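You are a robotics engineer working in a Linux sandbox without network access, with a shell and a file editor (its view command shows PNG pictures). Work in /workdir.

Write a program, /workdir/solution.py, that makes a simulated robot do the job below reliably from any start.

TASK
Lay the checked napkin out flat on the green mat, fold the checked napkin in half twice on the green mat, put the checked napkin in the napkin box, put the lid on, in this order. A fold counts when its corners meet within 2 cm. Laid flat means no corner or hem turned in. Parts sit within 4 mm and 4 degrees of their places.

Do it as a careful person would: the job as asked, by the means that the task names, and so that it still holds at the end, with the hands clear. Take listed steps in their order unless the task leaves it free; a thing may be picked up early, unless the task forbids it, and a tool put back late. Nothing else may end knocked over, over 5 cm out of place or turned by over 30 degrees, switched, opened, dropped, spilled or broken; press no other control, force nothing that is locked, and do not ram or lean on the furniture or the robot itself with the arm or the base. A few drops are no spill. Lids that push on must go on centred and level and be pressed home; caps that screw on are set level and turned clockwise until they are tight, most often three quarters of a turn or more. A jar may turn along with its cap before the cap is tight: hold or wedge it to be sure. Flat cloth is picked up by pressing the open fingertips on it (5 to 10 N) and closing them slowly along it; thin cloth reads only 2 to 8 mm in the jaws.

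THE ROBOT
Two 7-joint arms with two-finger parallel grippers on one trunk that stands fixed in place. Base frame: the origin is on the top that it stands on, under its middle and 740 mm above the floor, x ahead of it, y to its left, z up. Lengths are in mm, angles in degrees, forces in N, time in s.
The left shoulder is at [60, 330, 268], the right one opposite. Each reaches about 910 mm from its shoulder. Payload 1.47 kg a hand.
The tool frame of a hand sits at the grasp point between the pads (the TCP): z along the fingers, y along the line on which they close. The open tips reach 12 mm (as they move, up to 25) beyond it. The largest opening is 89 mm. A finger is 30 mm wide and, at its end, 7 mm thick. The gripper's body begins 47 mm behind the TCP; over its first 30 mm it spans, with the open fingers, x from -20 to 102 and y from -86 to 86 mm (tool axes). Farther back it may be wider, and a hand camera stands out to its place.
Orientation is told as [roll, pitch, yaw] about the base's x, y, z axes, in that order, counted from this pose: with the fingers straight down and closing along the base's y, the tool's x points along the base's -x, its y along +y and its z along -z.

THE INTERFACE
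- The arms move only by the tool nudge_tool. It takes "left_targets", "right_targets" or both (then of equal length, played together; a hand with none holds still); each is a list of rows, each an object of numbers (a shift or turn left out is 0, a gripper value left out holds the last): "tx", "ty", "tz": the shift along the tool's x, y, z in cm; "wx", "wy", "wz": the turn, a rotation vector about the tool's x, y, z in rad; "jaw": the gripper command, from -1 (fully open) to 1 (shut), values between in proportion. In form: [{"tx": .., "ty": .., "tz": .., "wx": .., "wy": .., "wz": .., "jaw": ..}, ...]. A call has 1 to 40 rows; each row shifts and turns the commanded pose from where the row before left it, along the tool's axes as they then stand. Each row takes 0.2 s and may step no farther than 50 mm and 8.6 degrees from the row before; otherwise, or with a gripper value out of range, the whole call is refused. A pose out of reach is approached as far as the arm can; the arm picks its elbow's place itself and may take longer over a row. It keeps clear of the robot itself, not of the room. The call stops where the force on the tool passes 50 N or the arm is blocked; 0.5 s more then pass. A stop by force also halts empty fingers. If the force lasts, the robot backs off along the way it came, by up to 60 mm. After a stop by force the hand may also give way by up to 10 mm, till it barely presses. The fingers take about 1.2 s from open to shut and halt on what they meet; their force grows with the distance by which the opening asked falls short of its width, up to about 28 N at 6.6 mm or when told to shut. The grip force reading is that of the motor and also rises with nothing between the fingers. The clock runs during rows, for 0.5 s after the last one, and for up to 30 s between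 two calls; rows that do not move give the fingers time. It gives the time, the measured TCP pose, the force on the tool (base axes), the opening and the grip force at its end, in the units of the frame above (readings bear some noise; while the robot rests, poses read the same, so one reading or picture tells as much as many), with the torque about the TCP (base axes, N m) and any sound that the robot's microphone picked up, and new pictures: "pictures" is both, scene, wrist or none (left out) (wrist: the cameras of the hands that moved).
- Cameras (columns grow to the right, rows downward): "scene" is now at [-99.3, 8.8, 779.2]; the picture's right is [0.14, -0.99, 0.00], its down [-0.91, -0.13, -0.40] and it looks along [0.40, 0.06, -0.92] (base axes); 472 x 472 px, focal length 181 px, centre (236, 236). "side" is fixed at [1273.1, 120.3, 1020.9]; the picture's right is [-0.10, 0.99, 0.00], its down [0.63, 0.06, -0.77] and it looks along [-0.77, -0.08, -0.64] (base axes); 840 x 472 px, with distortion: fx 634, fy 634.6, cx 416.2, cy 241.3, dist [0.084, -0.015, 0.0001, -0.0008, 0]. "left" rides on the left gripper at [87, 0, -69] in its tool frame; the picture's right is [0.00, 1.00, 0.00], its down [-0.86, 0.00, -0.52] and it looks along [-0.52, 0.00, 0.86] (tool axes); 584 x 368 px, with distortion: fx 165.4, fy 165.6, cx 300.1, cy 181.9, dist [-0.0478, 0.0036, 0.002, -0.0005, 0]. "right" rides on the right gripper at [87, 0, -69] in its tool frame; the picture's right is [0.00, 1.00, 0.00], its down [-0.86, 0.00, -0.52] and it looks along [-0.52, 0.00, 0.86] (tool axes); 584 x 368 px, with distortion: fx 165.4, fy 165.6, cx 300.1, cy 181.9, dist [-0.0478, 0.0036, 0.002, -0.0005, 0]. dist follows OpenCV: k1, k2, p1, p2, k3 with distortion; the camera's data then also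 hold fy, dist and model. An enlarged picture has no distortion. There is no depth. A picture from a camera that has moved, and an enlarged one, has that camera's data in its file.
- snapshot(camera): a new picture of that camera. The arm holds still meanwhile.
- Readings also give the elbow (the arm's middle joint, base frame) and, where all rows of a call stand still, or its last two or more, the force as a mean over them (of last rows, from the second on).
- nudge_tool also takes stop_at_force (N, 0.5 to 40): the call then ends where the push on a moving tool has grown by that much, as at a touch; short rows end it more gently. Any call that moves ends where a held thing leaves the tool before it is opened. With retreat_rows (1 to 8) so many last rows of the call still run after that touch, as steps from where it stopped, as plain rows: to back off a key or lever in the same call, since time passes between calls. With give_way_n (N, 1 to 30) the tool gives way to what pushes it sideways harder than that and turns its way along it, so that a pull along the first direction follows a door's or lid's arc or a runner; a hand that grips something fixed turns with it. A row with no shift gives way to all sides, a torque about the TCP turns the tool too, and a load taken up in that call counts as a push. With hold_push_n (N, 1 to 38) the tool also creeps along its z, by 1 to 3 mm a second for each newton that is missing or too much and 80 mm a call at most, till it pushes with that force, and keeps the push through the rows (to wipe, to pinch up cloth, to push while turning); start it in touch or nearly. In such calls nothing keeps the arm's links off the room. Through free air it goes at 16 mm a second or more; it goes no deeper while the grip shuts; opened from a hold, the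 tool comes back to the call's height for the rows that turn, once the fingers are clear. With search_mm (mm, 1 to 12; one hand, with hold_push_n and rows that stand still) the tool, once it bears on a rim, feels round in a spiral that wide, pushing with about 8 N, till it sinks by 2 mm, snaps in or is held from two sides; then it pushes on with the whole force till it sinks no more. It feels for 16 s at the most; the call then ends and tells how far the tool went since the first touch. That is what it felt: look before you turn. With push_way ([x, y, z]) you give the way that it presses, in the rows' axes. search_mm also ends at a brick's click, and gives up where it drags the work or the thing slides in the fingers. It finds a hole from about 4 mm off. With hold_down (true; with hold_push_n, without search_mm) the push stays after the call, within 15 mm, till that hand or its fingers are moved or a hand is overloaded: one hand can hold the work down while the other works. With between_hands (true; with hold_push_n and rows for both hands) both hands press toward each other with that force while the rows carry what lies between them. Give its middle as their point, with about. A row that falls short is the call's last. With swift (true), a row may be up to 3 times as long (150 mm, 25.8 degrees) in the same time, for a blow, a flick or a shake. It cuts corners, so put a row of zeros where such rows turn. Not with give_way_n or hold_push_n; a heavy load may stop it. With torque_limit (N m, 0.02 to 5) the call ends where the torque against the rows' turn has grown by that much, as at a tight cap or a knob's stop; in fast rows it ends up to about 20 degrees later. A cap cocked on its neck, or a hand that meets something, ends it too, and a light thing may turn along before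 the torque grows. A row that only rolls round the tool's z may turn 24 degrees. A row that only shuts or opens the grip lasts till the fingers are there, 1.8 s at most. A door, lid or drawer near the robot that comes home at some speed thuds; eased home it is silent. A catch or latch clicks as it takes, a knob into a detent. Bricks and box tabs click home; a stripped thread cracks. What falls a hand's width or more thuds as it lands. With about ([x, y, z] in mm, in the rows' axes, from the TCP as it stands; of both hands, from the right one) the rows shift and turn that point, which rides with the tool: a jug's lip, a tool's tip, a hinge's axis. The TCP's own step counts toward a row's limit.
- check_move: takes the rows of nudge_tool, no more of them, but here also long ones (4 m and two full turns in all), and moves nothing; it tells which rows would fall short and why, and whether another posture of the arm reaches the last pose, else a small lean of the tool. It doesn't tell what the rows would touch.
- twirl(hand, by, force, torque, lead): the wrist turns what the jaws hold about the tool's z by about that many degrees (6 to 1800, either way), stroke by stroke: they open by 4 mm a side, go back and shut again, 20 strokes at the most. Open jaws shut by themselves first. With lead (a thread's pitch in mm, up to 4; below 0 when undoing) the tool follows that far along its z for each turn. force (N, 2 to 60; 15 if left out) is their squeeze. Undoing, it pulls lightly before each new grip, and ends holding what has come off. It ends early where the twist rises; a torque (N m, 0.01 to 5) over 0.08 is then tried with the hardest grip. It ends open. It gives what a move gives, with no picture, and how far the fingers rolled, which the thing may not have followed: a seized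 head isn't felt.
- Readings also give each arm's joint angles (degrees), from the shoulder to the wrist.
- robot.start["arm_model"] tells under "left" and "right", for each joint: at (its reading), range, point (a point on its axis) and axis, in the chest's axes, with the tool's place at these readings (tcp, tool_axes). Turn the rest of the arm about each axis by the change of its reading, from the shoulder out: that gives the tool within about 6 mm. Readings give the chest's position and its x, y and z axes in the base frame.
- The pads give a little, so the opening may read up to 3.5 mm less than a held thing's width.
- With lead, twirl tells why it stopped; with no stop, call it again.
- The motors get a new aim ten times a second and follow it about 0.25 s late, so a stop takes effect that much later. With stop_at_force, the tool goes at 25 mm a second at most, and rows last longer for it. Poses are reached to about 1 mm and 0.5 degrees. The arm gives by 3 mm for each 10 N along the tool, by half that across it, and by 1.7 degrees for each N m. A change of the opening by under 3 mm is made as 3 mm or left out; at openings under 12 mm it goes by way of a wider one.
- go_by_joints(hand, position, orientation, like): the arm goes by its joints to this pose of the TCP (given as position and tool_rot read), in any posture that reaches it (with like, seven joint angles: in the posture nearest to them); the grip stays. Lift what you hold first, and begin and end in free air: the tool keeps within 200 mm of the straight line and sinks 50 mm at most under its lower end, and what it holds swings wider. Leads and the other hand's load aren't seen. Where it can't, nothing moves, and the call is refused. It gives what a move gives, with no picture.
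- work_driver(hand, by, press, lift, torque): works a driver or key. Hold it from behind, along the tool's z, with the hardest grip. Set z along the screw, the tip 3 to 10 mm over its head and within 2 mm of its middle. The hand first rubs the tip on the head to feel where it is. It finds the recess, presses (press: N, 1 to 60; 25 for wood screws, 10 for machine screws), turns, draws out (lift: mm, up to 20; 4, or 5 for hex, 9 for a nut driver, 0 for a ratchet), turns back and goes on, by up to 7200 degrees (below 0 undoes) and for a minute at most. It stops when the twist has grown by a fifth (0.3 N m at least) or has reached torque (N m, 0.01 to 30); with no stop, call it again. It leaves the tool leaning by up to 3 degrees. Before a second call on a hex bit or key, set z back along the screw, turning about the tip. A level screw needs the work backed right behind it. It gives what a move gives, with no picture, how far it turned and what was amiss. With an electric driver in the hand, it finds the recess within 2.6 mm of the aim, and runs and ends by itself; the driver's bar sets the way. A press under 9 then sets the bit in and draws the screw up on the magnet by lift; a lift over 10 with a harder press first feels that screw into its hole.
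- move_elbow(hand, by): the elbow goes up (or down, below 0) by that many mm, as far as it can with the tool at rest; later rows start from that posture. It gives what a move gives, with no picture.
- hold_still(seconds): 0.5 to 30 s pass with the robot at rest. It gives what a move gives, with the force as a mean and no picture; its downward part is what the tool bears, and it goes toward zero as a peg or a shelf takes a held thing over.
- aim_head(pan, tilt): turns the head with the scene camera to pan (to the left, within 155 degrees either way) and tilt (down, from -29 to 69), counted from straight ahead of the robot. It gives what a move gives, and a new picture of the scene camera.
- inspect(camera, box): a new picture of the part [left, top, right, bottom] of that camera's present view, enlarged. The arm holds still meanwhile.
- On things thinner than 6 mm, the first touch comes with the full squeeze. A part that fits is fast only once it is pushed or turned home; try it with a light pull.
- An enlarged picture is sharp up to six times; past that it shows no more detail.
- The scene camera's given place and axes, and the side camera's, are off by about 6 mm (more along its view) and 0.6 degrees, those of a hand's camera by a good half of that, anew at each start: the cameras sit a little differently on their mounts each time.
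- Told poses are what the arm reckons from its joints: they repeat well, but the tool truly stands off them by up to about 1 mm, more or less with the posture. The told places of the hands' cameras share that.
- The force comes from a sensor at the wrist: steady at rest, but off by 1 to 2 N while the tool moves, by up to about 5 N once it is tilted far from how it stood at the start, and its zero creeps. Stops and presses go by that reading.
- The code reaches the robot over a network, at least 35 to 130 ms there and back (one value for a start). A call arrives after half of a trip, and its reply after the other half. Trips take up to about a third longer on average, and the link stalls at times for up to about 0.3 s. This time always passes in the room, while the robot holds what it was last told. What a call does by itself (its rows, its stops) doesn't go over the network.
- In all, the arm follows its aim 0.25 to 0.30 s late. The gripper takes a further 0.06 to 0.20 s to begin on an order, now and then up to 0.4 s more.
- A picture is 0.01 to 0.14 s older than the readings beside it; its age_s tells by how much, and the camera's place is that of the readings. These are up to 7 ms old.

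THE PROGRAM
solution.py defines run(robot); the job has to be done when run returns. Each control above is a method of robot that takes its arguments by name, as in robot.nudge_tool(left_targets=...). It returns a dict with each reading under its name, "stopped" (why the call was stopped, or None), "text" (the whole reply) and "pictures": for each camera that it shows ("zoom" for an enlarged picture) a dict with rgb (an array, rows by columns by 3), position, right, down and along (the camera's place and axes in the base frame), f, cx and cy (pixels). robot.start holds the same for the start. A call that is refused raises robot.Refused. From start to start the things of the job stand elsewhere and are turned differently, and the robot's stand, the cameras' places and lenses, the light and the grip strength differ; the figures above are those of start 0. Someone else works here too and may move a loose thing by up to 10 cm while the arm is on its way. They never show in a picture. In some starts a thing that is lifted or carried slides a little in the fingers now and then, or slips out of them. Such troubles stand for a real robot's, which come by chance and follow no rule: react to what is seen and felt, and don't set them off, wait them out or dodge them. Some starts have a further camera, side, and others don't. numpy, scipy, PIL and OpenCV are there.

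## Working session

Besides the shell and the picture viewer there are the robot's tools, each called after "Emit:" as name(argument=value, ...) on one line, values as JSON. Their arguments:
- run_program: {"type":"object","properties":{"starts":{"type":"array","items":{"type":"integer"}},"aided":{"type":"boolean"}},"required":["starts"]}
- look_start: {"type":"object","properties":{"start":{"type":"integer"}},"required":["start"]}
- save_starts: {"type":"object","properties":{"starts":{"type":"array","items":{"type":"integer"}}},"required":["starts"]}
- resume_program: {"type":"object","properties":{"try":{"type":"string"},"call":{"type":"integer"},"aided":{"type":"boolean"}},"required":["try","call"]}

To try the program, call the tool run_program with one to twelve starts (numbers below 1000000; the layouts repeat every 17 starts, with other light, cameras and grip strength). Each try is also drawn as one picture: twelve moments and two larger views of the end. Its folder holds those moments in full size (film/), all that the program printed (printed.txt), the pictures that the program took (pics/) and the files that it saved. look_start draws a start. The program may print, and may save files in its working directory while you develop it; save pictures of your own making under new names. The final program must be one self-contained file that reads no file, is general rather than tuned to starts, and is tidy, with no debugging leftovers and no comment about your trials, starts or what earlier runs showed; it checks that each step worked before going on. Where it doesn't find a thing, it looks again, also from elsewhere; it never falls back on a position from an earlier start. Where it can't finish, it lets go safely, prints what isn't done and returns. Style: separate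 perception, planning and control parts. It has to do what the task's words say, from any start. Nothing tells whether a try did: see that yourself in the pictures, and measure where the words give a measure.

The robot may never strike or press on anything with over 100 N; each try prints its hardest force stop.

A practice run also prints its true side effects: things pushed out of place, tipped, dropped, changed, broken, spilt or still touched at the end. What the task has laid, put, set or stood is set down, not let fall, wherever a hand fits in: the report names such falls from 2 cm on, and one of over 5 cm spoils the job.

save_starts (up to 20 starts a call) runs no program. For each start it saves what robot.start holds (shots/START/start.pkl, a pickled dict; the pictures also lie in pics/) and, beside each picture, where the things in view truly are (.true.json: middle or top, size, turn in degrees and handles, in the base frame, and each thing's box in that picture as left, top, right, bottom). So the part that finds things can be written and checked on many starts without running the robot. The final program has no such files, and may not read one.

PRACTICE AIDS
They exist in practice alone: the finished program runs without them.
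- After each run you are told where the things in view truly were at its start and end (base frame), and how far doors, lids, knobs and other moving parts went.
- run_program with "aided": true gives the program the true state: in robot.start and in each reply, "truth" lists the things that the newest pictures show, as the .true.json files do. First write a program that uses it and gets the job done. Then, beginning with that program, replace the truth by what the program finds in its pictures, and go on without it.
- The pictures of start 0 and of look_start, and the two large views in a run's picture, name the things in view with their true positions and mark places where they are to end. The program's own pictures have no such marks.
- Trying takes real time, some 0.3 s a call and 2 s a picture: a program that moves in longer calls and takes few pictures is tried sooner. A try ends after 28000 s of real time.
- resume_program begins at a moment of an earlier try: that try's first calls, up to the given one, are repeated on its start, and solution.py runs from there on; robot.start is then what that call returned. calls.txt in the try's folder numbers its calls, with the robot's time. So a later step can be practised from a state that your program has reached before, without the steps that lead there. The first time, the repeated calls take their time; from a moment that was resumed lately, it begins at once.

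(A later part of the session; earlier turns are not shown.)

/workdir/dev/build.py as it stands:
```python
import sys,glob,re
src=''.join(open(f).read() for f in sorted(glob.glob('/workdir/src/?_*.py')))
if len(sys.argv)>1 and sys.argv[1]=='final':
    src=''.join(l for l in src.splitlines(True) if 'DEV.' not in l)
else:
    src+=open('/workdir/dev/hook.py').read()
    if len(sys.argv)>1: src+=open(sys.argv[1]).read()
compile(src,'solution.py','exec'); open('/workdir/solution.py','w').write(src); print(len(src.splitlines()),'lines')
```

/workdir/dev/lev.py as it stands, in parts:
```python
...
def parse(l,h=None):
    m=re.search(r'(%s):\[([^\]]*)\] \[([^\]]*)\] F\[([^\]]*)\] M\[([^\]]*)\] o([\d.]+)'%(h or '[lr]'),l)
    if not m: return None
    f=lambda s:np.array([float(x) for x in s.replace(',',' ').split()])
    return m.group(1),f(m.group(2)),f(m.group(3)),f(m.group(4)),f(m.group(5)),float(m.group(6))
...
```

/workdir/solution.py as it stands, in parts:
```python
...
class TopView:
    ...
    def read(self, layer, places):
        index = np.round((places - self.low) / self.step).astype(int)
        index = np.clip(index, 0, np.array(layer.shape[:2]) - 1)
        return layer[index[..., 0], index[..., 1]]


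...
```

View /workdir/v/m.png

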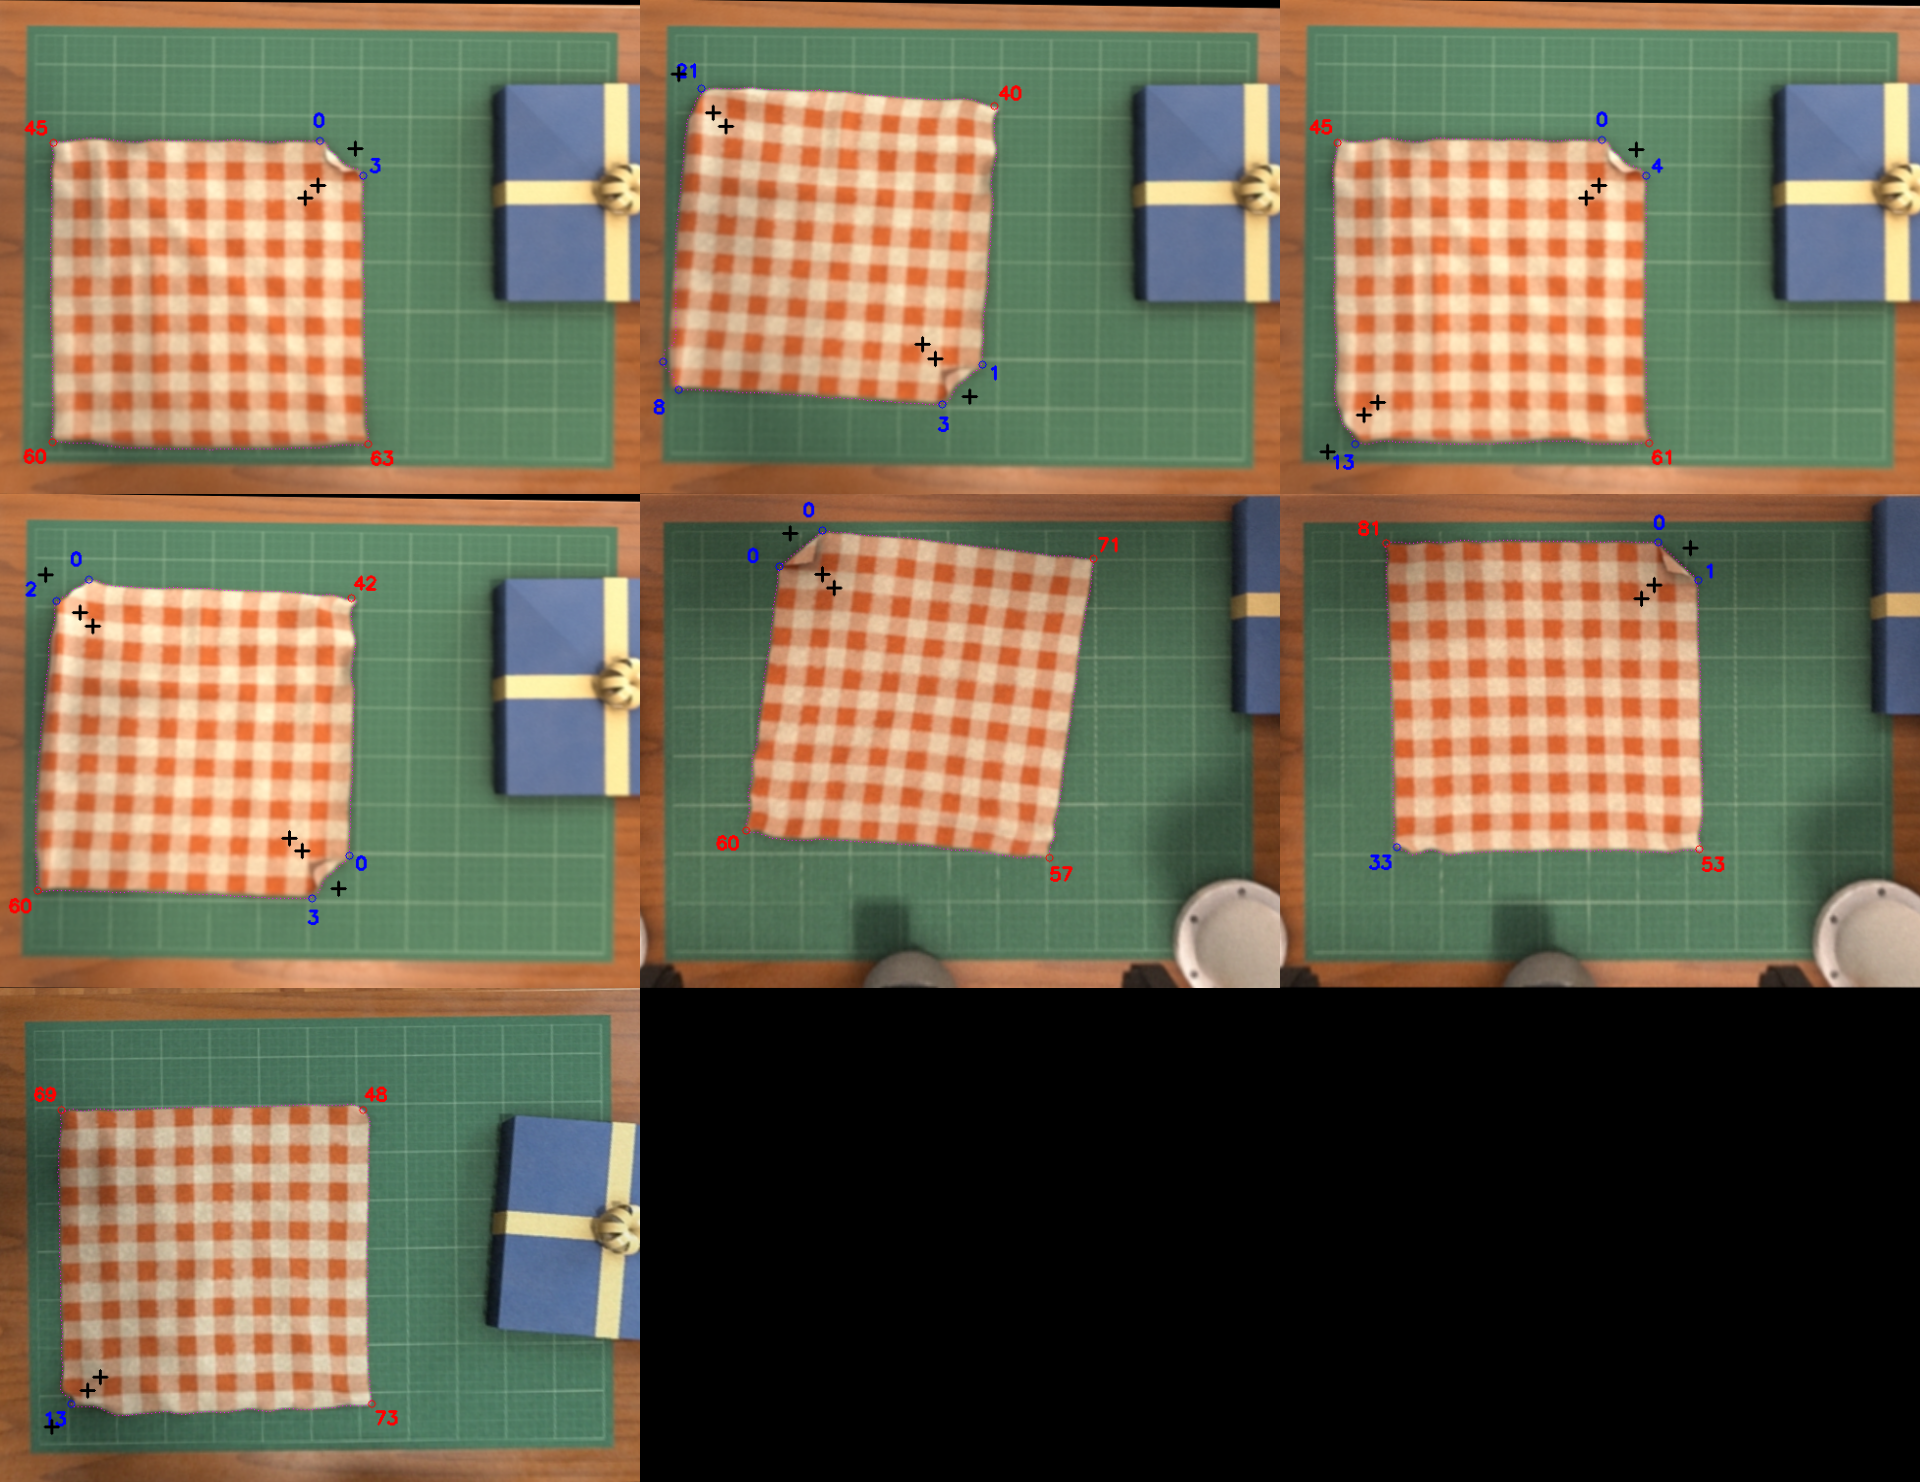

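```bash
cd /workdir && python3 dev/build.py && python3 -c "import ast;ast.parse(open('solution.py').read());print('ok')" && cat dev/hook.py | head -60 && cp -r src src_084
```

```text
2209 lines
ok


# ---- development hook (not in the final program) ----
import time as _time, pickle as _pickle, glob as _glob, traceback as _tb, os as _os
np.set_printoptions(precision=1, suppress=True, linewidth=220)
class _Dev:
    def __init__(s): s.f=open('log.txt','a',buffering=1); s.n=0; s.k=0; s.t0=_time.time(); s.truth={}; s.clock=0; s.base=0
    def note(s,*a): print('  NOTE',*[round(float(x),1) if isinstance(x,(float,np.floating)) else x for x in a],file=s.f)
    def show(s,cloth,marks=None,text=''):
        t=cloth.top; im=np.ascontiguousarray(np.clip(t.rgb,0,255).astype(np.uint8)[::-1,::-1,::-1]); H,W=im.shape[:2]
        px=lambda p:(int(round(W-1-(p[1]-t.low[1])/t.step)),int(round(H-1-(p[0]-t.low[0])/t.step)))
        if marks is None: s.k+=1; s.cloth=cloth
        for c in cloth.corners:
            if c.quality>0.15: cv2.putText(im,'%d'%(c.quality*100),px(c.place-c.inward*24+[-6,14]),0,0.6,(0,0,255) if c.quality>0.4 else (255,0,0),2)
        for p in (marks if marks is not None else []): cv2.drawMarker(im,px(p),(0,0,0),cv2.MARKER_CROSS,16,2)
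        for p in s.truth.get('checked napkin',{}).get('own_corners',[]): cv2.circle(im,px(p),3,(255,255,0),1)
        cv2.putText(im,f'call {s.n+s.base} '+text,(4,H-8),0,0.6,(255,255,255),2)
        cv2.imwrite(f'top_{s.k:02d}.png',im)
        if text: s.note('plan',text)
    def plan(s,lay):
        s.show(s.cloth,lay.hold.places,f"{lay.hold.kind}{' FLIP' if lay.hold.flip else ''} w{lay.hold.width:.0f} {''.join(h[0] for h in lay.grasp.yaws)} t{lay.turn:.0f} c{heading(lay.course):.0f} {lay.profile[0][0]:.0f}")
    def save(s,view,tag): cv2.imwrite(f'peek_{s.n+s.base:04d}_{tag}.png',view.picture['rgb'][:,:,::-1])
    def stage(s,job,name,extra=None):
        st={k:v for k,v in job.__dict__.items() if k not in('arms','eyes')}; st['extra']=extra
        st['history']=[(l.hold.__dict__,l.grasp.yaws,l.turn,l.course,l.origin,l.profile) for l in job.history]
        st['blocks']={k:dict(v.__dict__) for k,v in job.blocks.items()}; st['homes']={k:dict(v.__dict__) for k,v in job.homes.items()}; st['mat']=dict(job.mat.__dict__)
        _pickle.dump((s.clock,st,job.eyes.mounts,job.arms.aim),open(f'state_{s.n+s.base:04d}.pkl','wb')); s.note('STAGE',name,'call',s.n+s.base)
        if s.clock>MAXCLOCK+{'unfold':0,'packed':60}.get(name,1e9): raise GiveUp('dev time cap')
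    def restore(s,job,folder):
        clock=job.arms.readings['clock']; best=None
        for f in sorted(_glob.glob(f'/workdir/runs/{folder}/state_*.pkl')):
            d=_pickle.load(open(f,'rb'))
            if d[0]<=clock+0.3: best=d; s.base=int(f[-8:-4])
        c,st,mounts,aim=best; job.__dict__.update(st); job.eyes.mounts=mounts
        job.blocks={k:Block(**v) for k,v in st['blocks'].items()}; job.homes={k:Block(**v) for k,v in st.get('homes',{}).items()}; job.mat=Mat(**st['mat'])
        job.history=[Lay(Grasp(Hold(**{k:v for k,v in a.items() if k in Hold.__dataclass_fields__}),y),*r) for a,y,*r in st.get('history',[])]
        s.note('restored',c,clock)
    def peek(s,arms,tag,on=True,box=(210,130,390,270)):
        if PEEK and on:
            for h in HANDS:
                d=arms.call('inspect',camera=h,box=list(box)); cv2.imwrite(f'peek_{s.n+s.base:04d}_{tag}_{h[0]}.png',d['pictures']['zoom']['rgb'][:,:,::-1])
    def shot(s,arms,h,tag,box=(200,130,400,270)):
        if PEEK: d=arms.call('inspect',camera=h,box=list(box)); cv2.imwrite(f'peek_{s.n+s.base:04d}_{tag}_{h[0]}.png',d['pictures']['zoom']['rgb'][:,:,::-1])
    def corners(s,job,lay,tag):
        hands=list(lay.grasp.yaws)
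        if PEEK and tag not in('before','end'):
            for h in (hands if tag=='pinched' else hands[-1:]):
                d=job.arms.call('inspect',camera=h,box=[110,50,490,310]); cv2.imwrite(f'peek_{s.n+s.base:04d}_{tag}_{h[0]}.png',d['pictures']['zoom']['rgb'][:,:,::-1])
        if 'checked napkin' not in s.truth: return
        C=np.array(s.truth['checked napkin']['own_corners'],float)
        o,c=(lay.grasp.middle,lay.hold.inward) if tag in('before','pinched','tent') else (lay.origin,-lay.course)
        if tag=='before':
            u=(C[:,:2]-o)@c; v=(C[:,:2]-o)@left_of(c); s.order=np.lexsort((v,u>u.mean())) if len(hands)==2 else np.arange(4)
        C=C[s.order]; s.note('REL',tag,np.round(np.c_[(C[:,:2]-o)@c,(C[:,:2]-o)@left_of(c),C[:,2]]).astype(int).tolist())
        if tag=='end':
            D=np.linalg.norm(C[:,None]-C,axis=-1); s.note('RESULT',np.round(np.sort(D[np.triu_indices(4,1)])).astype(int).tolist(),'top',s.truth['checked napkin']['top_z'])
    def variant(s,k):
        V=[(32,2.9,8),(32,2.0,13),(22,2.9,8),(32,4.0,8)]
        return V[(s.n+k)%4] if k else V[s.pick%4]
    def lay(s,grasp): return Lay(grasp,0,-grasp.hold.inward,grasp.middle,[(0,0)])
```

Emit:
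run_program(starts=[17,18,21,25,31,33,36,38,43,45,47,49], aided=true)

```text
start 17: the program ran to its end; ended at 684 s after 346 calls; force stops 0; side effects: none; picture: runs/084_start17/film.png
truly, at the start (base frame, mm): checked napkin middle [336.0, -127.0, 21.0], its own corners [[425.0, -151.0, 1.0], [345.0, -53.0, 2.0], [364.0, -71.0, 24.0], [273.0, -227.0, 24.0]], 20% lying open; green mat top [265.0, -100.0, 0.0], turned 90.0 degrees; napkin box top [253.0, 158.0, 4.0], turned -163.0 degrees; napkin box middle [253.0, 158.0, 20.0], turned -163.0 degrees; bow lid middle [307.0, -322.0, 22.0], turned -24.0 degrees
truly, at the end (base frame, mm): checked napkin middle [174.0, -81.0, 8.0], its own corners [[258.0, -19.0, 19.0], [255.0, -22.0, 17.0], [262.0, -19.0, 9.0], [244.0, -27.0, 30.0]], 25% lying open; green mat top [265.0, -100.0, 0.0], turned 90.0 degrees; napkin box top [177.0, -85.0, 4.0], turned 175.0 degrees; napkin box middle [177.0, -85.0, 20.0], turned 175.0 degrees; bow lid middle [319.0, -385.0, 22.0], turned 0.0 degrees
Not done: put it in the box, put the lid on; dev time cap.

start 18: the program ran to its end; ended at 640 s after 348 calls; force stops 0; side effects: none; picture: runs/084_start18/film.png
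truly, at the start (base frame, mm): checked napkin middle [405.0, -17.0, 20.0], its own corners [[493.0, -36.0, 1.0], [412.0, 34.0, 1.0], [434.0, 27.0, 42.0], [357.0, -143.0, 26.0]], 23% lying open; green mat top [365.0, 0.0, 0.0], turned 90.0 degrees; napkin box top [404.0, 256.0, 4.0], turned -71.0 degrees; napkin box middle [404.0, 256.0, 20.0], turned -71.0 degrees; bow lid middle [346.0, -241.0, 22.0], turned 1.0 degrees
truly, at the end (base frame, mm): checked napkin middle [387.0, 2.0, 2.0], its own corners [[543.0, 160.0, 10.0], [236.0, 147.0, 2.0], [242.0, -155.0, 4.0], [531.0, -146.0, 7.0]], 97% lying open; green mat top [365.0, 0.0, 0.0], turned 90.0 degrees; napkin box top [402.0, 384.0, 4.0], turned -90.0 degrees; napkin box middle [402.0, 384.0, 20.0], turned -90.0 degrees; bow lid middle [481.0, -385.0, 22.0], turned 1.0 degrees
Not done: lay the napkin flat, fold it in half, fold it in half again, put it in the box, put the lid on; dev time cap.

start 21: the program ran to its end; ended at 652 s after 326 calls; force stops 0; side effects: none; picture: runs/084_start21/film.png
truly, at the start (base frame, mm): checked napkin middle [270.0, 39.0, 20.0], its own corners [[358.0, 31.0, 5.0], [271.0, 86.0, 1.0], [282.0, 94.0, 1.0], [211.0, -85.0, 1.0]], 21% lying open; green mat top [265.0, 50.0, 0.0], turned 90.0 degrees; napkin box top [288.0, 306.0, 4.0], turned -10.0 degrees; napkin box middle [288.0, 306.0, 20.0], turned -10.0 degrees; bow lid middle [280.0, -213.0, 22.0], turned -101.0 degrees
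truly, at the end (base frame, mm): checked napkin middle [332.0, 28.0, 1.0], its own corners [[485.0, -133.0, 4.0], [477.0, 172.0, 1.0], [178.0, 187.0, 11.0], [179.0, -114.0, 1.0]], 98% lying open; green mat top [265.0, 50.0, 0.0], turned 90.0 degrees; napkin box top [315.0, 386.0, 4.0], turned 0.0 degrees; napkin box middle [315.0, 386.0, 20.0], turned 0.0 degrees; bow lid middle [376.0, -385.0, 22.0], turned -90.0 degrees
Not done: lay the napkin flat, fold it in half, fold it in half again, put it in the box, put the lid on; dev time cap.

start 25: the program ran to its end; ended at 624 s after 329 calls; force stops 0; side effects: none; picture: runs/084_start25/film.png
truly, at the start (base frame, mm): checked napkin middle [383.0, -50.0, 22.0], its own corners [[463.0, -90.0, 1.0], [407.0, 15.0, 1.0], [423.0, -12.0, 23.0], [301.0, -149.0, 12.0]], 18% lying open; green mat top [315.0, -50.0, 0.0], turned 90.0 degrees; napkin box top [308.0, 169.0, 4.0], turned -151.0 degrees; napkin box middle [308.0, 169.0, 20.0], turned -151.0 degrees; bow lid middle [294.0, -331.0, 22.0], turned 148.0 degrees
truly, at the end (base frame, mm): checked napkin middle [339.0, 22.0, 3.0], its own corners [[193.0, 106.0, 9.0], [190.0, 104.0, 15.0], [498.0, 82.0, 13.0], [500.0, 80.0, 6.0]], 50% lying open; green mat top [315.0, -50.0, 0.0], turned 90.0 degrees; napkin box top [309.0, 384.0, 4.0], turned 180.0 degrees; napkin box middle [309.0, 384.0, 20.0], turned 180.0 degrees; bow lid middle [330.0, -385.0, 22.0], turned 178.0 degrees
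Not done: lay the napkin flat, fold it in half, fold it in half again, put it in the box, put the lid on; dev time cap.

start 31: the program ran to its end; ended at 623 s after 327 calls; force stops 0; side effects: none; picture: runs/084_start31/film.png
truly, at the start (base frame, mm): checked napkin middle [410.0, -187.0, 19.0], its own corners [[499.0, -215.0, 1.0], [413.0, -126.0, 1.0], [421.0, -163.0, 52.0], [374.0, -323.0, 3.0]], 25% lying open; green mat top [415.0, -150.0, 0.0], turned 90.0 degrees; napkin box top [431.0, 63.0, 4.0], turned -30.0 degrees; napkin box middle [431.0, 63.0, 20.0], turned -30.0 degrees; bow lid middle [411.0, -434.0, 22.0], turned 27.0 degrees
truly, at the end (base frame, mm): checked napkin middle [333.0, -7.0, 4.0], its own corners [[490.0, -149.0, 7.0], [200.0, -161.0, 1.0], [230.0, 63.0, 11.0], [437.0, 93.0, 5.0]], 84% lying open; green mat top [415.0, -150.0, 0.0], turned 90.0 degrees; napkin box top [429.0, 339.0, 4.0], turned 0.0 degrees; napkin box middle [429.0, 339.0, 20.0], turned 0.0 degrees; bow lid middle [409.0, -434.0, 22.0], turned 0.0 degrees
Not done: lay the napkin flat, fold it in half, fold it in half again, put it in the box, put the lid on; dev time cap.

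start 33: the program ran to its end; ended at 620 s after 320 calls; force stops 0; side effects: none; picture: runs/084_start33/film.png
truly, at the start (base frame, mm): checked napkin middle [456.0, -157.0, 22.0], its own corners [[547.0, -169.0, 1.0], [485.0, -81.0, 1.0], [490.0, -112.0, 37.0], [455.0, -286.0, 1.0]], 25% lying open; green mat top [465.0, -200.0, 0.0], turned 90.0 degrees; napkin box top [518.0, 37.0, 4.0], turned -107.0 degrees; napkin box middle [518.0, 37.0, 20.0], turned -107.0 degrees; bow lid middle [442.0, -468.0, 22.0], turned -145.0 degrees
truly, at the end (base frame, mm): checked napkin middle [432.0, -99.0, 2.0], its own corners [[270.0, -243.0, 1.0], [296.0, 41.0, 4.0], [597.0, 46.0, 4.0], [577.0, -265.0, 5.0]], 97% lying open; green mat top [465.0, -200.0, 0.0], turned 90.0 degrees; napkin box top [526.0, 289.0, 4.0], turned -90.0 degrees; napkin box middle [526.0, 289.0, 20.0], turned -90.0 degrees; bow lid middle [446.0, -479.0, 22.0], turned -180.0 degrees
Not done: lay the napkin flat, fold it in half, fold it in half again, put it in the box, put the lid on; dev time cap.

start 36: the program ran to its end; ended at 458 s after 258 calls; force stops 0; side effects: none; picture: runs/084_start36/film.png
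truly, at the start (base frame, mm): checked napkin middle [410.0, 13.0, 20.0], its own corners [[490.0, -5.0, 9.0], [449.0, 87.0, 1.0], [453.0, 63.0, 6.0], [338.0, -107.0, 23.0]], 23% lying open; green mat top [365.0, 50.0, 0.0], turned 90.0 degrees; napkin box top [456.0, 231.0, 4.0], turned 88.0 degrees; napkin box middle [456.0, 231.0, 20.0], turned 88.0 degrees; bow lid middle [358.0, -209.0, 22.0], turned 138.0 degrees
truly, at the end (base frame, mm): checked napkin middle [457.0, 235.0, 7.0], its own corners [[534.0, 308.0, 5.0], [533.0, 305.0, 10.0], [534.0, 307.0, 12.0], [532.0, 298.0, 11.0]], 26% lying open; green mat top [365.0, 50.0, 0.0], turned 90.0 degrees; napkin box top [455.0, 232.0, 4.0], turned 88.0 degrees; napkin box middle [455.0, 232.0, 20.0], turned 88.0 degrees; bow lid middle [454.0, 231.0, 44.0], turned 178.0 degrees; teal t-shirt middle [219.0, -523.0, 36.0], its own corners (two of the hem, then the upper outer ends) [[215.0, -444.0, 5.0], [223.0, -516.0, 5.0], [121.0, -572.0, 5.0], [296.0, -468.0, 5.0]], the middle of its top edge [196.0, -607.0, 9.0], 20% lying open; washing tub middle [210.0, -520.0, 35.0], turned 180.0 degrees

start 38: the program ran to its end; ended at 603 s after 303 calls; force stops 0; side effects: none; picture: runs/084_start38/film.png
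truly, at the start (base frame, mm): checked napkin middle [270.0, 39.0, 20.0], its own corners [[358.0, 31.0, 5.0], [271.0, 86.0, 1.0], [282.0, 94.0, 1.0], [211.0, -85.0, 1.0]], 21% lying open; green mat top [265.0, 50.0, 0.0], turned 90.0 degrees; napkin box top [288.0, 306.0, 4.0], turned -10.0 degrees; napkin box middle [288.0, 306.0, 20.0], turned -10.0 degrees; bow lid middle [280.0, -212.0, 22.0], turned -101.0 degrees
truly, at the end (base frame, mm): checked napkin middle [319.0, 103.0, 8.0], its own corners [[468.0, 40.0, 14.0], [406.0, -2.0, 1.0], [154.0, 93.0, 14.0], [234.0, 123.0, 1.0]], 46% lying open; green mat top [265.0, 50.0, 0.0], turned 90.0 degrees; napkin box top [319.0, 387.0, 4.0], turned 0.0 degrees; napkin box middle [319.0, 387.0, 20.0], turned 0.0 degrees; bow lid middle [400.0, -385.0, 22.0], turned -95.0 degrees
Not done: lay the napkin flat, fold it in half, fold it in half again, put it in the box, put the lid on; dev time cap.

start 43: the program ran to its end; ended at 741 s after 367 calls; force stops 0; side effects: none; picture: runs/084_start43/film.png
truly, at the start (base frame, mm): checked napkin middle [324.0, -57.0, 23.0], its own corners [[401.0, -113.0, 1.0], [350.0, -38.0, 0.0], [375.0, -25.0, 16.0], [212.0, -136.0, 1.0]], 21% lying open; green mat top [315.0, -50.0, 0.0], turned 90.0 degrees; napkin box top [337.0, 121.0, 4.0], turned 168.0 degrees; napkin box middle [337.0, 121.0, 20.0], turned 168.0 degrees; bow lid middle [318.0, -288.0, 22.0], turned 57.0 degrees
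truly, at the end (base frame, mm): checked napkin middle [188.0, -85.0, 7.0], its own corners [[268.0, -13.0, 9.0], [267.0, -16.0, 10.0], [269.0, -12.0, 10.0], [254.0, -8.0, 10.0]], 26% lying open; green mat top [315.0, -50.0, 0.0], turned 90.0 degrees; napkin box top [193.0, -90.0, 4.0], turned 178.0 degrees; napkin box middle [193.0, -90.0, 20.0], turned 178.0 degrees; bow lid middle [329.0, -384.0, 22.0], turned 90.0 degrees
Not done: put it in the box, put the lid on; dev time cap.

start 45: the program ran to its end; ended at 621 s after 326 calls; force stops 0; side effects: none; picture: runs/084_start45/film.png
truly, at the start (base frame, mm): checked napkin middle [395.0, 33.0, 22.0], its own corners [[482.0, -5.0, 1.0], [436.0, 102.0, 1.0], [418.0, 82.0, 31.0], [322.0, -77.0, 24.0]], 21% lying open; green mat top [365.0, 0.0, 0.0], turned 90.0 degrees; napkin box top [398.0, 247.0, 4.0], turned 42.0 degrees; napkin box middle [398.0, 247.0, 20.0], turned 42.0 degrees; bow lid middle [342.0, -184.0, 22.0], turned -69.0 degrees
truly, at the end (base frame, mm): checked napkin middle [301.0, -6.0, 5.0], its own corners [[274.0, -230.0, 7.0], [447.0, -6.0, 1.0], [304.0, 214.0, 5.0], [347.0, -3.0, 8.0]], 53% lying open; green mat top [365.0, 0.0, 0.0], turned 90.0 degrees; napkin box top [400.0, 384.0, 4.0], turned 0.0 degrees; napkin box middle [400.0, 384.0, 20.0], turned 0.0 degrees; bow lid middle [479.0, -384.0, 22.0], turned -90.0 degrees
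Not done: lay the napkin flat, fold it in half, fold it in half again, put it in the box, put the lid on; dev time cap.

start 47: the program ran to its end; ended at 604 s after 299 calls; force stops 0; side effects: none; picture: runs/084_start47/film.png
truly, at the start (base frame, mm): checked napkin middle [353.0, -42.0, 22.0], its own corners [[440.0, -67.0, 7.0], [396.0, 18.0, 1.0], [371.0, -16.0, 49.0], [274.0, -91.0, 54.0]], 21% lying open; green mat top [365.0, -50.0, 0.0], turned 90.0 degrees; napkin box top [341.0, 155.0, 4.0], turned -114.0 degrees; napkin box middle [341.0, 155.0, 20.0], turned -114.0 degrees; bow lid middle [458.0, -328.0, 22.0], turned -79.0 degrees
truly, at the end (base frame, mm): checked napkin middle [415.0, 26.0, 5.0], its own corners [[494.0, 162.0, 1.0], [485.0, -127.0, 9.0], [275.0, -119.0, 1.0], [276.0, 182.0, 1.0]], 74% lying open; green mat top [365.0, -50.0, 0.0], turned 90.0 degrees; napkin box top [337.0, 386.0, 4.0], turned -90.0 degrees; napkin box middle [337.0, 386.0, 20.0], turned -90.0 degrees; bow lid middle [461.0, -385.0, 22.0], turned -90.0 degrees
Not done: lay the napkin flat, fold it in half, fold it in half again, put it in the box, put the lid on; dev time cap.

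start 49: the program ran to its end; ended at 703 s after 365 calls; force stops 0; side effects: none; picture: runs/084_start49/film.png
truly, at the start (base frame, mm): checked napkin middle [538.0, -164.0, 21.0], its own corners [[619.0, -196.0, 7.0], [552.0, -105.0, 1.0], [579.0, -123.0, 8.0], [470.0, -268.0, 2.0]], 21% lying open; green mat top [465.0, -200.0, 0.0], turned 90.0 degrees; napkin box top [453.0, 89.0, 4.0], turned 167.0 degrees; napkin box middle [453.0, 89.0, 20.0], turned 167.0 degrees; bow lid middle [510.0, -434.0, 22.0], turned 98.0 degrees
truly, at the end (base frame, mm): checked napkin middle [404.0, -95.0, 4.0], its own corners [[479.0, -24.0, 1.0], [482.0, -27.0, 1.0], [487.0, -24.0, 8.0], [473.0, -22.0, 22.0]], 26% lying open; green mat top [465.0, -200.0, 0.0], turned 90.0 degrees; napkin box top [457.0, 290.0, 4.0], turned -180.0 degrees; napkin box middle [457.0, 290.0, 20.0], turned -180.0 degrees; bow lid middle [500.0, -479.0, 22.0], turned 90.0 degrees
Not done: lay the napkin flat, fold it in half, fold it in half again, put it in the box, put the lid on; dev time cap.
```

```bash
cd /workdir && python3 dev/sm.py runs/084_start* | cut -c1-260
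```

```text
== 084_start17
  . 96 0.21 z1,2,24,1 [125,34,181,174,102,185] h3c-90 t3c90 l3c90 l3c0 l3c180 l3c180
  265 0.82 z8,1,1,1 [310,271,301,262,410,402] hem rl t-1 c0 -373
  290 0.96 z15,1,1,1 [296,297,312,307,433,424] iron
  332 0.97 z14,1,1,1 [302,307,312,306,432,435] hem lr t94 c180 -394
  361 0.96 z13,1,5,1 [295,293,307,311,432,420] iron
  396 0.96 z14,1,5,1 [292,292,308,309,433,416] hem lr t-88 c180 -394
  428 0.96 z14,1,11,1 [304,309,302,283,438,407] iron
  461 0.97 z14,1,6,1 [309,306,302,276,434,408] hem FLIP rl t7 c180 -394
  482 0.97 z2,8,1,17 [295,308,311,299,444,412] iron
  516 0.98 z1,9,1,16 [306,307,312,303,442,425] FLAT
  547 RESULT [7,19,304,311,311,318]  FOLD 1 [324 158 325 159] 2 [3 1 2 4] 
      sweep 4.3 4.0
  600 RESULT [6,10,12,19,21,27]  FOLD 2 [162 159 164 162] 5 [7 1 4 5 ] 
      scoop 2.6 11.4
      scoop 2.6 12.2
      scoop 2.6 11.9
  682 #344 TROUBLE dev time cap
== 084_start18
  . 92 0.23 z1,1,42,2 [107,47,193,169,96,188] t3c-90 l4c180 l3c0
  178 0.85 z1,2,1,1 [283,307,225,297,414,372] hem lr t-1 c180 -415
  203 0.98 z9,2,1,1 [312,309,307,314,438,440] iron
  234 0.98 z8,1,1,1 [306,313,309,312,437,439] FLAT
  262 RESULT [2,8,309,311,313,314]  FOLD 1 [322 161 321 162] 2 [1 1 4 4] 
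      sweep 3.1 3.6
  321 RESULT [5,7,13,15,17,18]  FOLD 2 [163 170 162 162] 5 [4 1 6 3] 
  321 #175 SETBACK round the second fold is askew
  . 329 0.26 z15,1,1,8 [18,5,13,7,17,15] t3c90 t3c90 t3c90 t3c90 l4c180 l3c0
  493 0.82 z1,1,1,6 [263,261,286,265,434,317] hem lr t-2 c180 -415
  513 0.92 z5,1,3,11 [266,265,303,307,444,355] EAR
  534 0.92 z5,1,3,11 [266,262,306,307,445,354] hem lr t-101 c180 -415
  556 0.96 z2,9,1,1 [285,300,307,296,434,406] iron
  581 0.96 z1,9,1,1 [302,307,307,303,445,416] SQ
  594 0.98 z1,9,1,1 [304,306,308,303,444,418] SQ
  614 0.98 z1,9,1,1 [304,307,307,300,444,417] hem FLIP rl t-3 c180 -415
  638 #346 TROUBLE dev time cap
== 084_start21
  . 100 0.21 z5,1,1,1 [103,14,193,187,99,181] h3c90 t3c90 t3c90 l3c0 t3c90 l4c0 t3c90 l4c0 l3c180
  358 0.74 z1,1,22,1 [243,267,180,298,347,354] hem rl t4 c0 -348
  377 0.93 z1,1,3,1 [275,280,288,301,424,383] iron
  411 0.94 z3,1,1,1 [285,285,284,288,430,375] hem lr t2 c180 -392
  439 0.97 z5,2,7,1 [289,287,307,308,439,403] iron
  474 0.97 z2,1,6,1 [287,288,305,312,436,406] hem rl t87 c0 -318
  503 0.96 z5,1,10,1 [291,289,295,298,437,391] EAR
  520 0.97 z5,1,11,1 [286,287,298,298,436,390] iron
  563 0.98 z2,1,10,1 [289,286,295,295,432,390] hem lr t90 c180 -382
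  584 0.97 z9,1,9,1 [304,301,302,293,438,410] iron
  627 0.97 z5,1,9,1 [301,299,298,293,439,401] hem lr t87 c180 -382
  649 #324 TROUBLE dev time cap
== 084_start25
  78 #63 SETBACK the grip on the lid failed
  . 108 0.18 z1,1,23,12 [119,38,184,173,90,196] h3c90 t3c90 l4c180 t3c90 l4c180 l3c0 l3c0
  314 0.7 z1,1,4,1 [265,240,262,263,384,343] hem lr t-6 c180 -394
  335 0.96 z4,1,2,5 [304,253,303,310,407,419] iron
  363 0.96 z2,1,1,2 [298,270,304,312,420,416] hem lr t90 c180 -394
  384 0.99 z5,1,1,3 [298,302,314,308,439,425] iron
  414 0.99 z2,1,1,2 [300,297,313,308,439,421] hem FLIP rl t-89 c180 -394
  434 0.98 z2,7,10,1 [300,299,316,305,438,425] iron
  463 0.99 z1,9,11,1 [308,306,315,311,440,437] FLAT
  483 #263 SETBACK round the left hand fell short of its aim
  . 506 0.5 z5,15,12,1 [10,303,12,311,306,309] l3c0
  535 0.86 z1,7,3,1 [280,303,283,311,419,414] hem lr t-0 c180 -394
  559 0.97 z1,9,7,1 [300,313,305,304,436,428] iron
  588 0.98 z1,9,9,1 [303,311,309,311,438,434] FLAT
  607 #321 SETBACK round the left hand fell short of its aim
  620 #327 TROUBLE dev time cap
== 084_start31
  58 #46 SETBACK stopped in row 3 (left hand): the force on the tool changed by as much as was asked; the commande
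  . 112 0.25 z1,1,52,3 [124,64,174,165,107,201] h3c90 t3c90
  148 #104 SETBACK stopped in row 15 (right hand): the held thing left the tool; the commanded pose is now the measu
  . 157 0.2 z7,5,1,8 [47,74,117,6,113,49] t3c90 t3c90 l4c180 l3c0
  275 0.77 z3,1,1,1 [296,233,315,211,399,355] hem lr t2 c180 -463
  305 0.97 z6,1,2,3 [300,289,317,303,433,421] iron
  340 0.98 z2,1,2,3 [293,284,315,309,437,411] hem lr t-90 c180 -463
  366 0.97 z1,1,4,1 [299,303,309,308,436,426] iron
  394 0.99 z2,1,3,1 [309,310,313,312,440,440] FLAT
  423 RESULT [5,9,301,306,310,315]  FOLD 1 [326 160 322 161] 3 [2 0 3 5] 
      sweep 4.0 4.6
  480 RESULT [13,18,21,32,40,50]  FOLD 2 [162 181 179 163] 15 [ 3 1 24 3] 
  480 #255 SETBACK round the second fold is askew
  . 487 0.28 z10,11,9,7 [13,32,18,40,21,50] t3c90 t3c90 t3c-90 t3c90 l3c180
  621 #325 TROUBLE dev time cap
== 084_start33
  . 102 0.25 z1,1,37,1 [108,48,181,149,88,207] h3c90 t3c90 l4c180 l3c0
  213 0.81 z1,1,1,1 [278,303,279,298,407,413] hem lr t1 c180 -486
  244 0.96 z6,1,1,2 [303,301,295,314,431,427] iron
  274 0.97 z6,1,1,1 [301,293,302,313,433,422] hem lr t91 c180 -486
  296 0.98 z4,1,3,1 [302,306,312,312,441,431] iron
  328 0.99 z4,1,1,1 [303,304,312,312,443,428] hem FLIP rl t1 c180 -486
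  352 0.99 z1,8,4,11 [307,301,308,312,439,429] iron
  401 0.98 z1,7,3,12 [313,304,311,308,440,434] FLAT
  440 RESULT [5,9,308,313,314,319]  FOLD 1 [323 161 324 161] 4 [2 0 6 4] 
      sweep 3.2 5.2
  494 RESULT [11,16,17,22,22,31]  FOLD 2 [167 185 165 159] 21 [ 4 26 8 3] 
  494 #257 SETBACK round the second fold is askew
  . 502 0.27 z1,9,5,1 [22,16,22,11,17,31] t3c90 l4c180 l3c0
  591 0.83 z1,8,1,4 [307,265,306,274,405,411] hem lr t2 c180 -486
  618 #318 TROUBLE dev time cap
== 084_start36
  . 96 0.24 z9,1,7,1 [101,25,208,185,77,226] t3c90 l4c180
  150 0.68 z1,5,1,1 [231,300,294,215,159,438] hem rl t-40 c0 -398
  179 0.95 z10,4,1,1 [302,302,288,291,420,417] hem lr t-0 c180 -412
  208 0.97 z9,11,1,1 [301,307,313,314,437,436] iron
  232 0.98 z8,8,1,1 [310,304,315,308,435,440] SQ
  250 0.98 z7,8,1,1 [310,306,315,312,441,438] FLAT
  277 RESULT [6,10,306,307,312,313]  FOLD 1 [325 163 322 164] 4 [1 2 6 3] 
      sweep 4.8 6.2
  327 RESULT [5,5,6,9,9,9]  FOLD 2 [167 168 162 165 ] 4 [2 2 6 4] 
      scoop 3.6 11.3
  388 RESULT [3,6,7,8,10,13]  FOLD 2 [166 164 161 162] 2 [1 2 3 0] 
== 084_start38
  . 99 0.21 z5,1,1,1 [103,14,193,187,99,181] h3c90 t3c90 l4c0 l3c180
  215 0.84 z4,7,9,1 [308,264,309,264,421,391] hem rl t2 c0 -348
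  240 0.92 z3,8,1,1 [308,301,304,305,440,420] iron
  269 0.92 z3,2,1,6 [305,301,303,303,440,417] SQ
  288 0.95 z5,2,1,4 [311,309,305,305,442,428] SQ
  306 0.97 z5,2,1,6 [311,312,307,306,441,434] hem lr t0 c180 -394
  336 0.98 z3,1,1,9 [309,305,313,312,443,433] iron
  400 0.98 z3,1,1,2 [313,304,315,310,441,437] FLAT
  427 RESULT [3,4,309,310,313,314]  FOLD 1 [321 163 319 160] 2 [3 1 3 3] 
      sweep 4.4 2.6
  479 RESULT [1,5,13,13,17,17]  FOLD 2 [162 174 160 166 ] 10 [ 2 2 14 4] 
  479 #244 SETBACK round the second fold is askew
  . 487 0.27 z3,2,9,10 [5,13,1,17,17,13] t3c90 t3c-90 t3c90 l3c90
  600 #301 TROUBLE dev time cap
== 084_start43
  . 102 0.21 z1,0,16,1 [91,32,198,190,93,169] h3c90 t3c90 t3c-90 l4c180 t3c90 l4c180 l3c0
  310 0.75 z1,13,9,1 [312,269,288,237,389,395] hem lr t1 c180 -392
  331 0.95 z2,9,7,1 [304,304,311,301,427,436] iron
  362 0.97 z1,10,5,1 [309,309,314,307,438,439] FLAT
  393 RESULT [5,11,307,312,314,319]  FOLD 1 [325 159 322 162] 3 [2 1 4 3] 
      sweep 4.1 7.4
  442 RESULT [3,5,7,18,19,23]  FOLD 2 [164 170 168 161] 10 [ 3 5 14 3] 
  442 #221 SETBACK round the second fold is askew
  . 449 0.27 z1,3,10,1 [5,23,18,3,19,7] t3c90 l3c180 l3c0
  532 0.77 z9,6,14,1 [222,276,242,308,369,376] hem lr t2 c180 -392
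  553 0.98 z1,19,12,1 [310,298,312,313,442,430] iron
  584 0.99 z1,9,5,1 [312,307,311,311,442,436] FLAT
  615 RESULT [5,8,305,310,311,316]  FOLD 1 [325 160 322 159] 3 [2 0 5 4] 
      sweep 3.6 6.4
  658 RESULT [6,8,9,9,14,15]  FOLD 2 [164 168 168 162] 5 [8 7 6 3] 
      scoop 9.1 11.0
      scoop 9.1 10.4
      scoop 2.9 11.1
  739 #365 TROUBLE dev time cap
== 084_start45
  . 92 0.22 z1,1,6,15 [116,34,185,170,107,217] h3c90 t3c90 t3c90 l3c180
  201 0.83 z7,26,1,1 [235,269,300,309,428,349] hem rl t-9 c0 -398
  236 0.95 z7,5,2,1 [257,270,307,307,439,360] hem lr t-93 c180 -412
  262 0.98 z7,2,1,2 [310,305,312,310,441,434] iron
  293 0.97 z5,1,1,1 [310,307,313,309,441,436] FLAT
  324 RESULT [3,6,311,313,313,315]  FOLD 1 [323 163 320 160] 2 [2 0 3 4 ] 
      sweep 3.3 4.6
  372 RESULT [5,11,13,20,22,26]  FOLD 2 [166 167 173 164] 12 [ 6 1 14 2] 
  372 #207 SETBACK round the second fold is askew
  . 379 0.26 z11,1,1,11 [13,5,22,20,11,26] t3c90 l3c0 l3c180 l3c180 l3c0 l3c180 t3c90 l4c180
  618 #324 TROUBLE dev time cap
== 084_start47
  . 100 0.22 z7,1,47,51 [96,61,128,179,100,175] h3c-90 t3c90 l4c-90 l3c180 l3c180 t3c90 l4c180 t3c-90 l4c180 t3c-90 l3c180 t3c90 l4c180 l3c0 t3c90 l4c180 l3c0
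  601 #297 TROUBLE dev time cap
== 084_start49
  81 #63 SETBACK the grip on the lid failed
  . 115 0.21 z7,1,8,2 [113,33,181,166,83,182] t3c90 l4c180 l3c0
  201 0.82 z9,1,1,4 [281,305,217,305,372,412] hem lr t4 c180 -484
  224 0.99 z8,3,1,6 [312,315,317,311,447,441] iron
  253 1.0 z9,3,1,2 [310,313,312,310,442,439] FLAT
  280 RESULT [5,8,308,313,313,318]  FOLD 1 [325 160 323 162] 2 [2 0 4 3] 
      sweep 4.8 4.4
  332 RESULT [5,9,9,10,16,18]  FOLD 2 [166 171 170 158] 9 [10 12 9 3] 
  332 #187 SETBACK round the second fold is askew
  . 338 0.26 z1,7,1,1 [16,10,9,5,9,18] t3c90 t3c90 l4c180 l3c0
  465 0.77 z1,1,1,12 [300,275,251,283,408,374] hem lr t3 c180 -484
  494 0.95 z1,1,4,8 [293,300,307,309,433,422] iron
  518 0.97 z3,1,1,11 [308,309,309,309,442,432] SQ
  609 0.99 z2,1,1,13 [310,312,311,311,442,438] FLAT
  634 RESULT [2,17,307,309,313,315]  FOLD 1 [324 163 321 160] 1 [1 2 3 0] 
      sweep 4.4 2.8
  688 RESULT [4,9,11,20,22,23]  FOLD 2 [166 169 166 161] 5 [2 6 7 3] 
  688 #355 SETBACK round there is no place for the box
  700 #363 TROUBLE dev time cap
```

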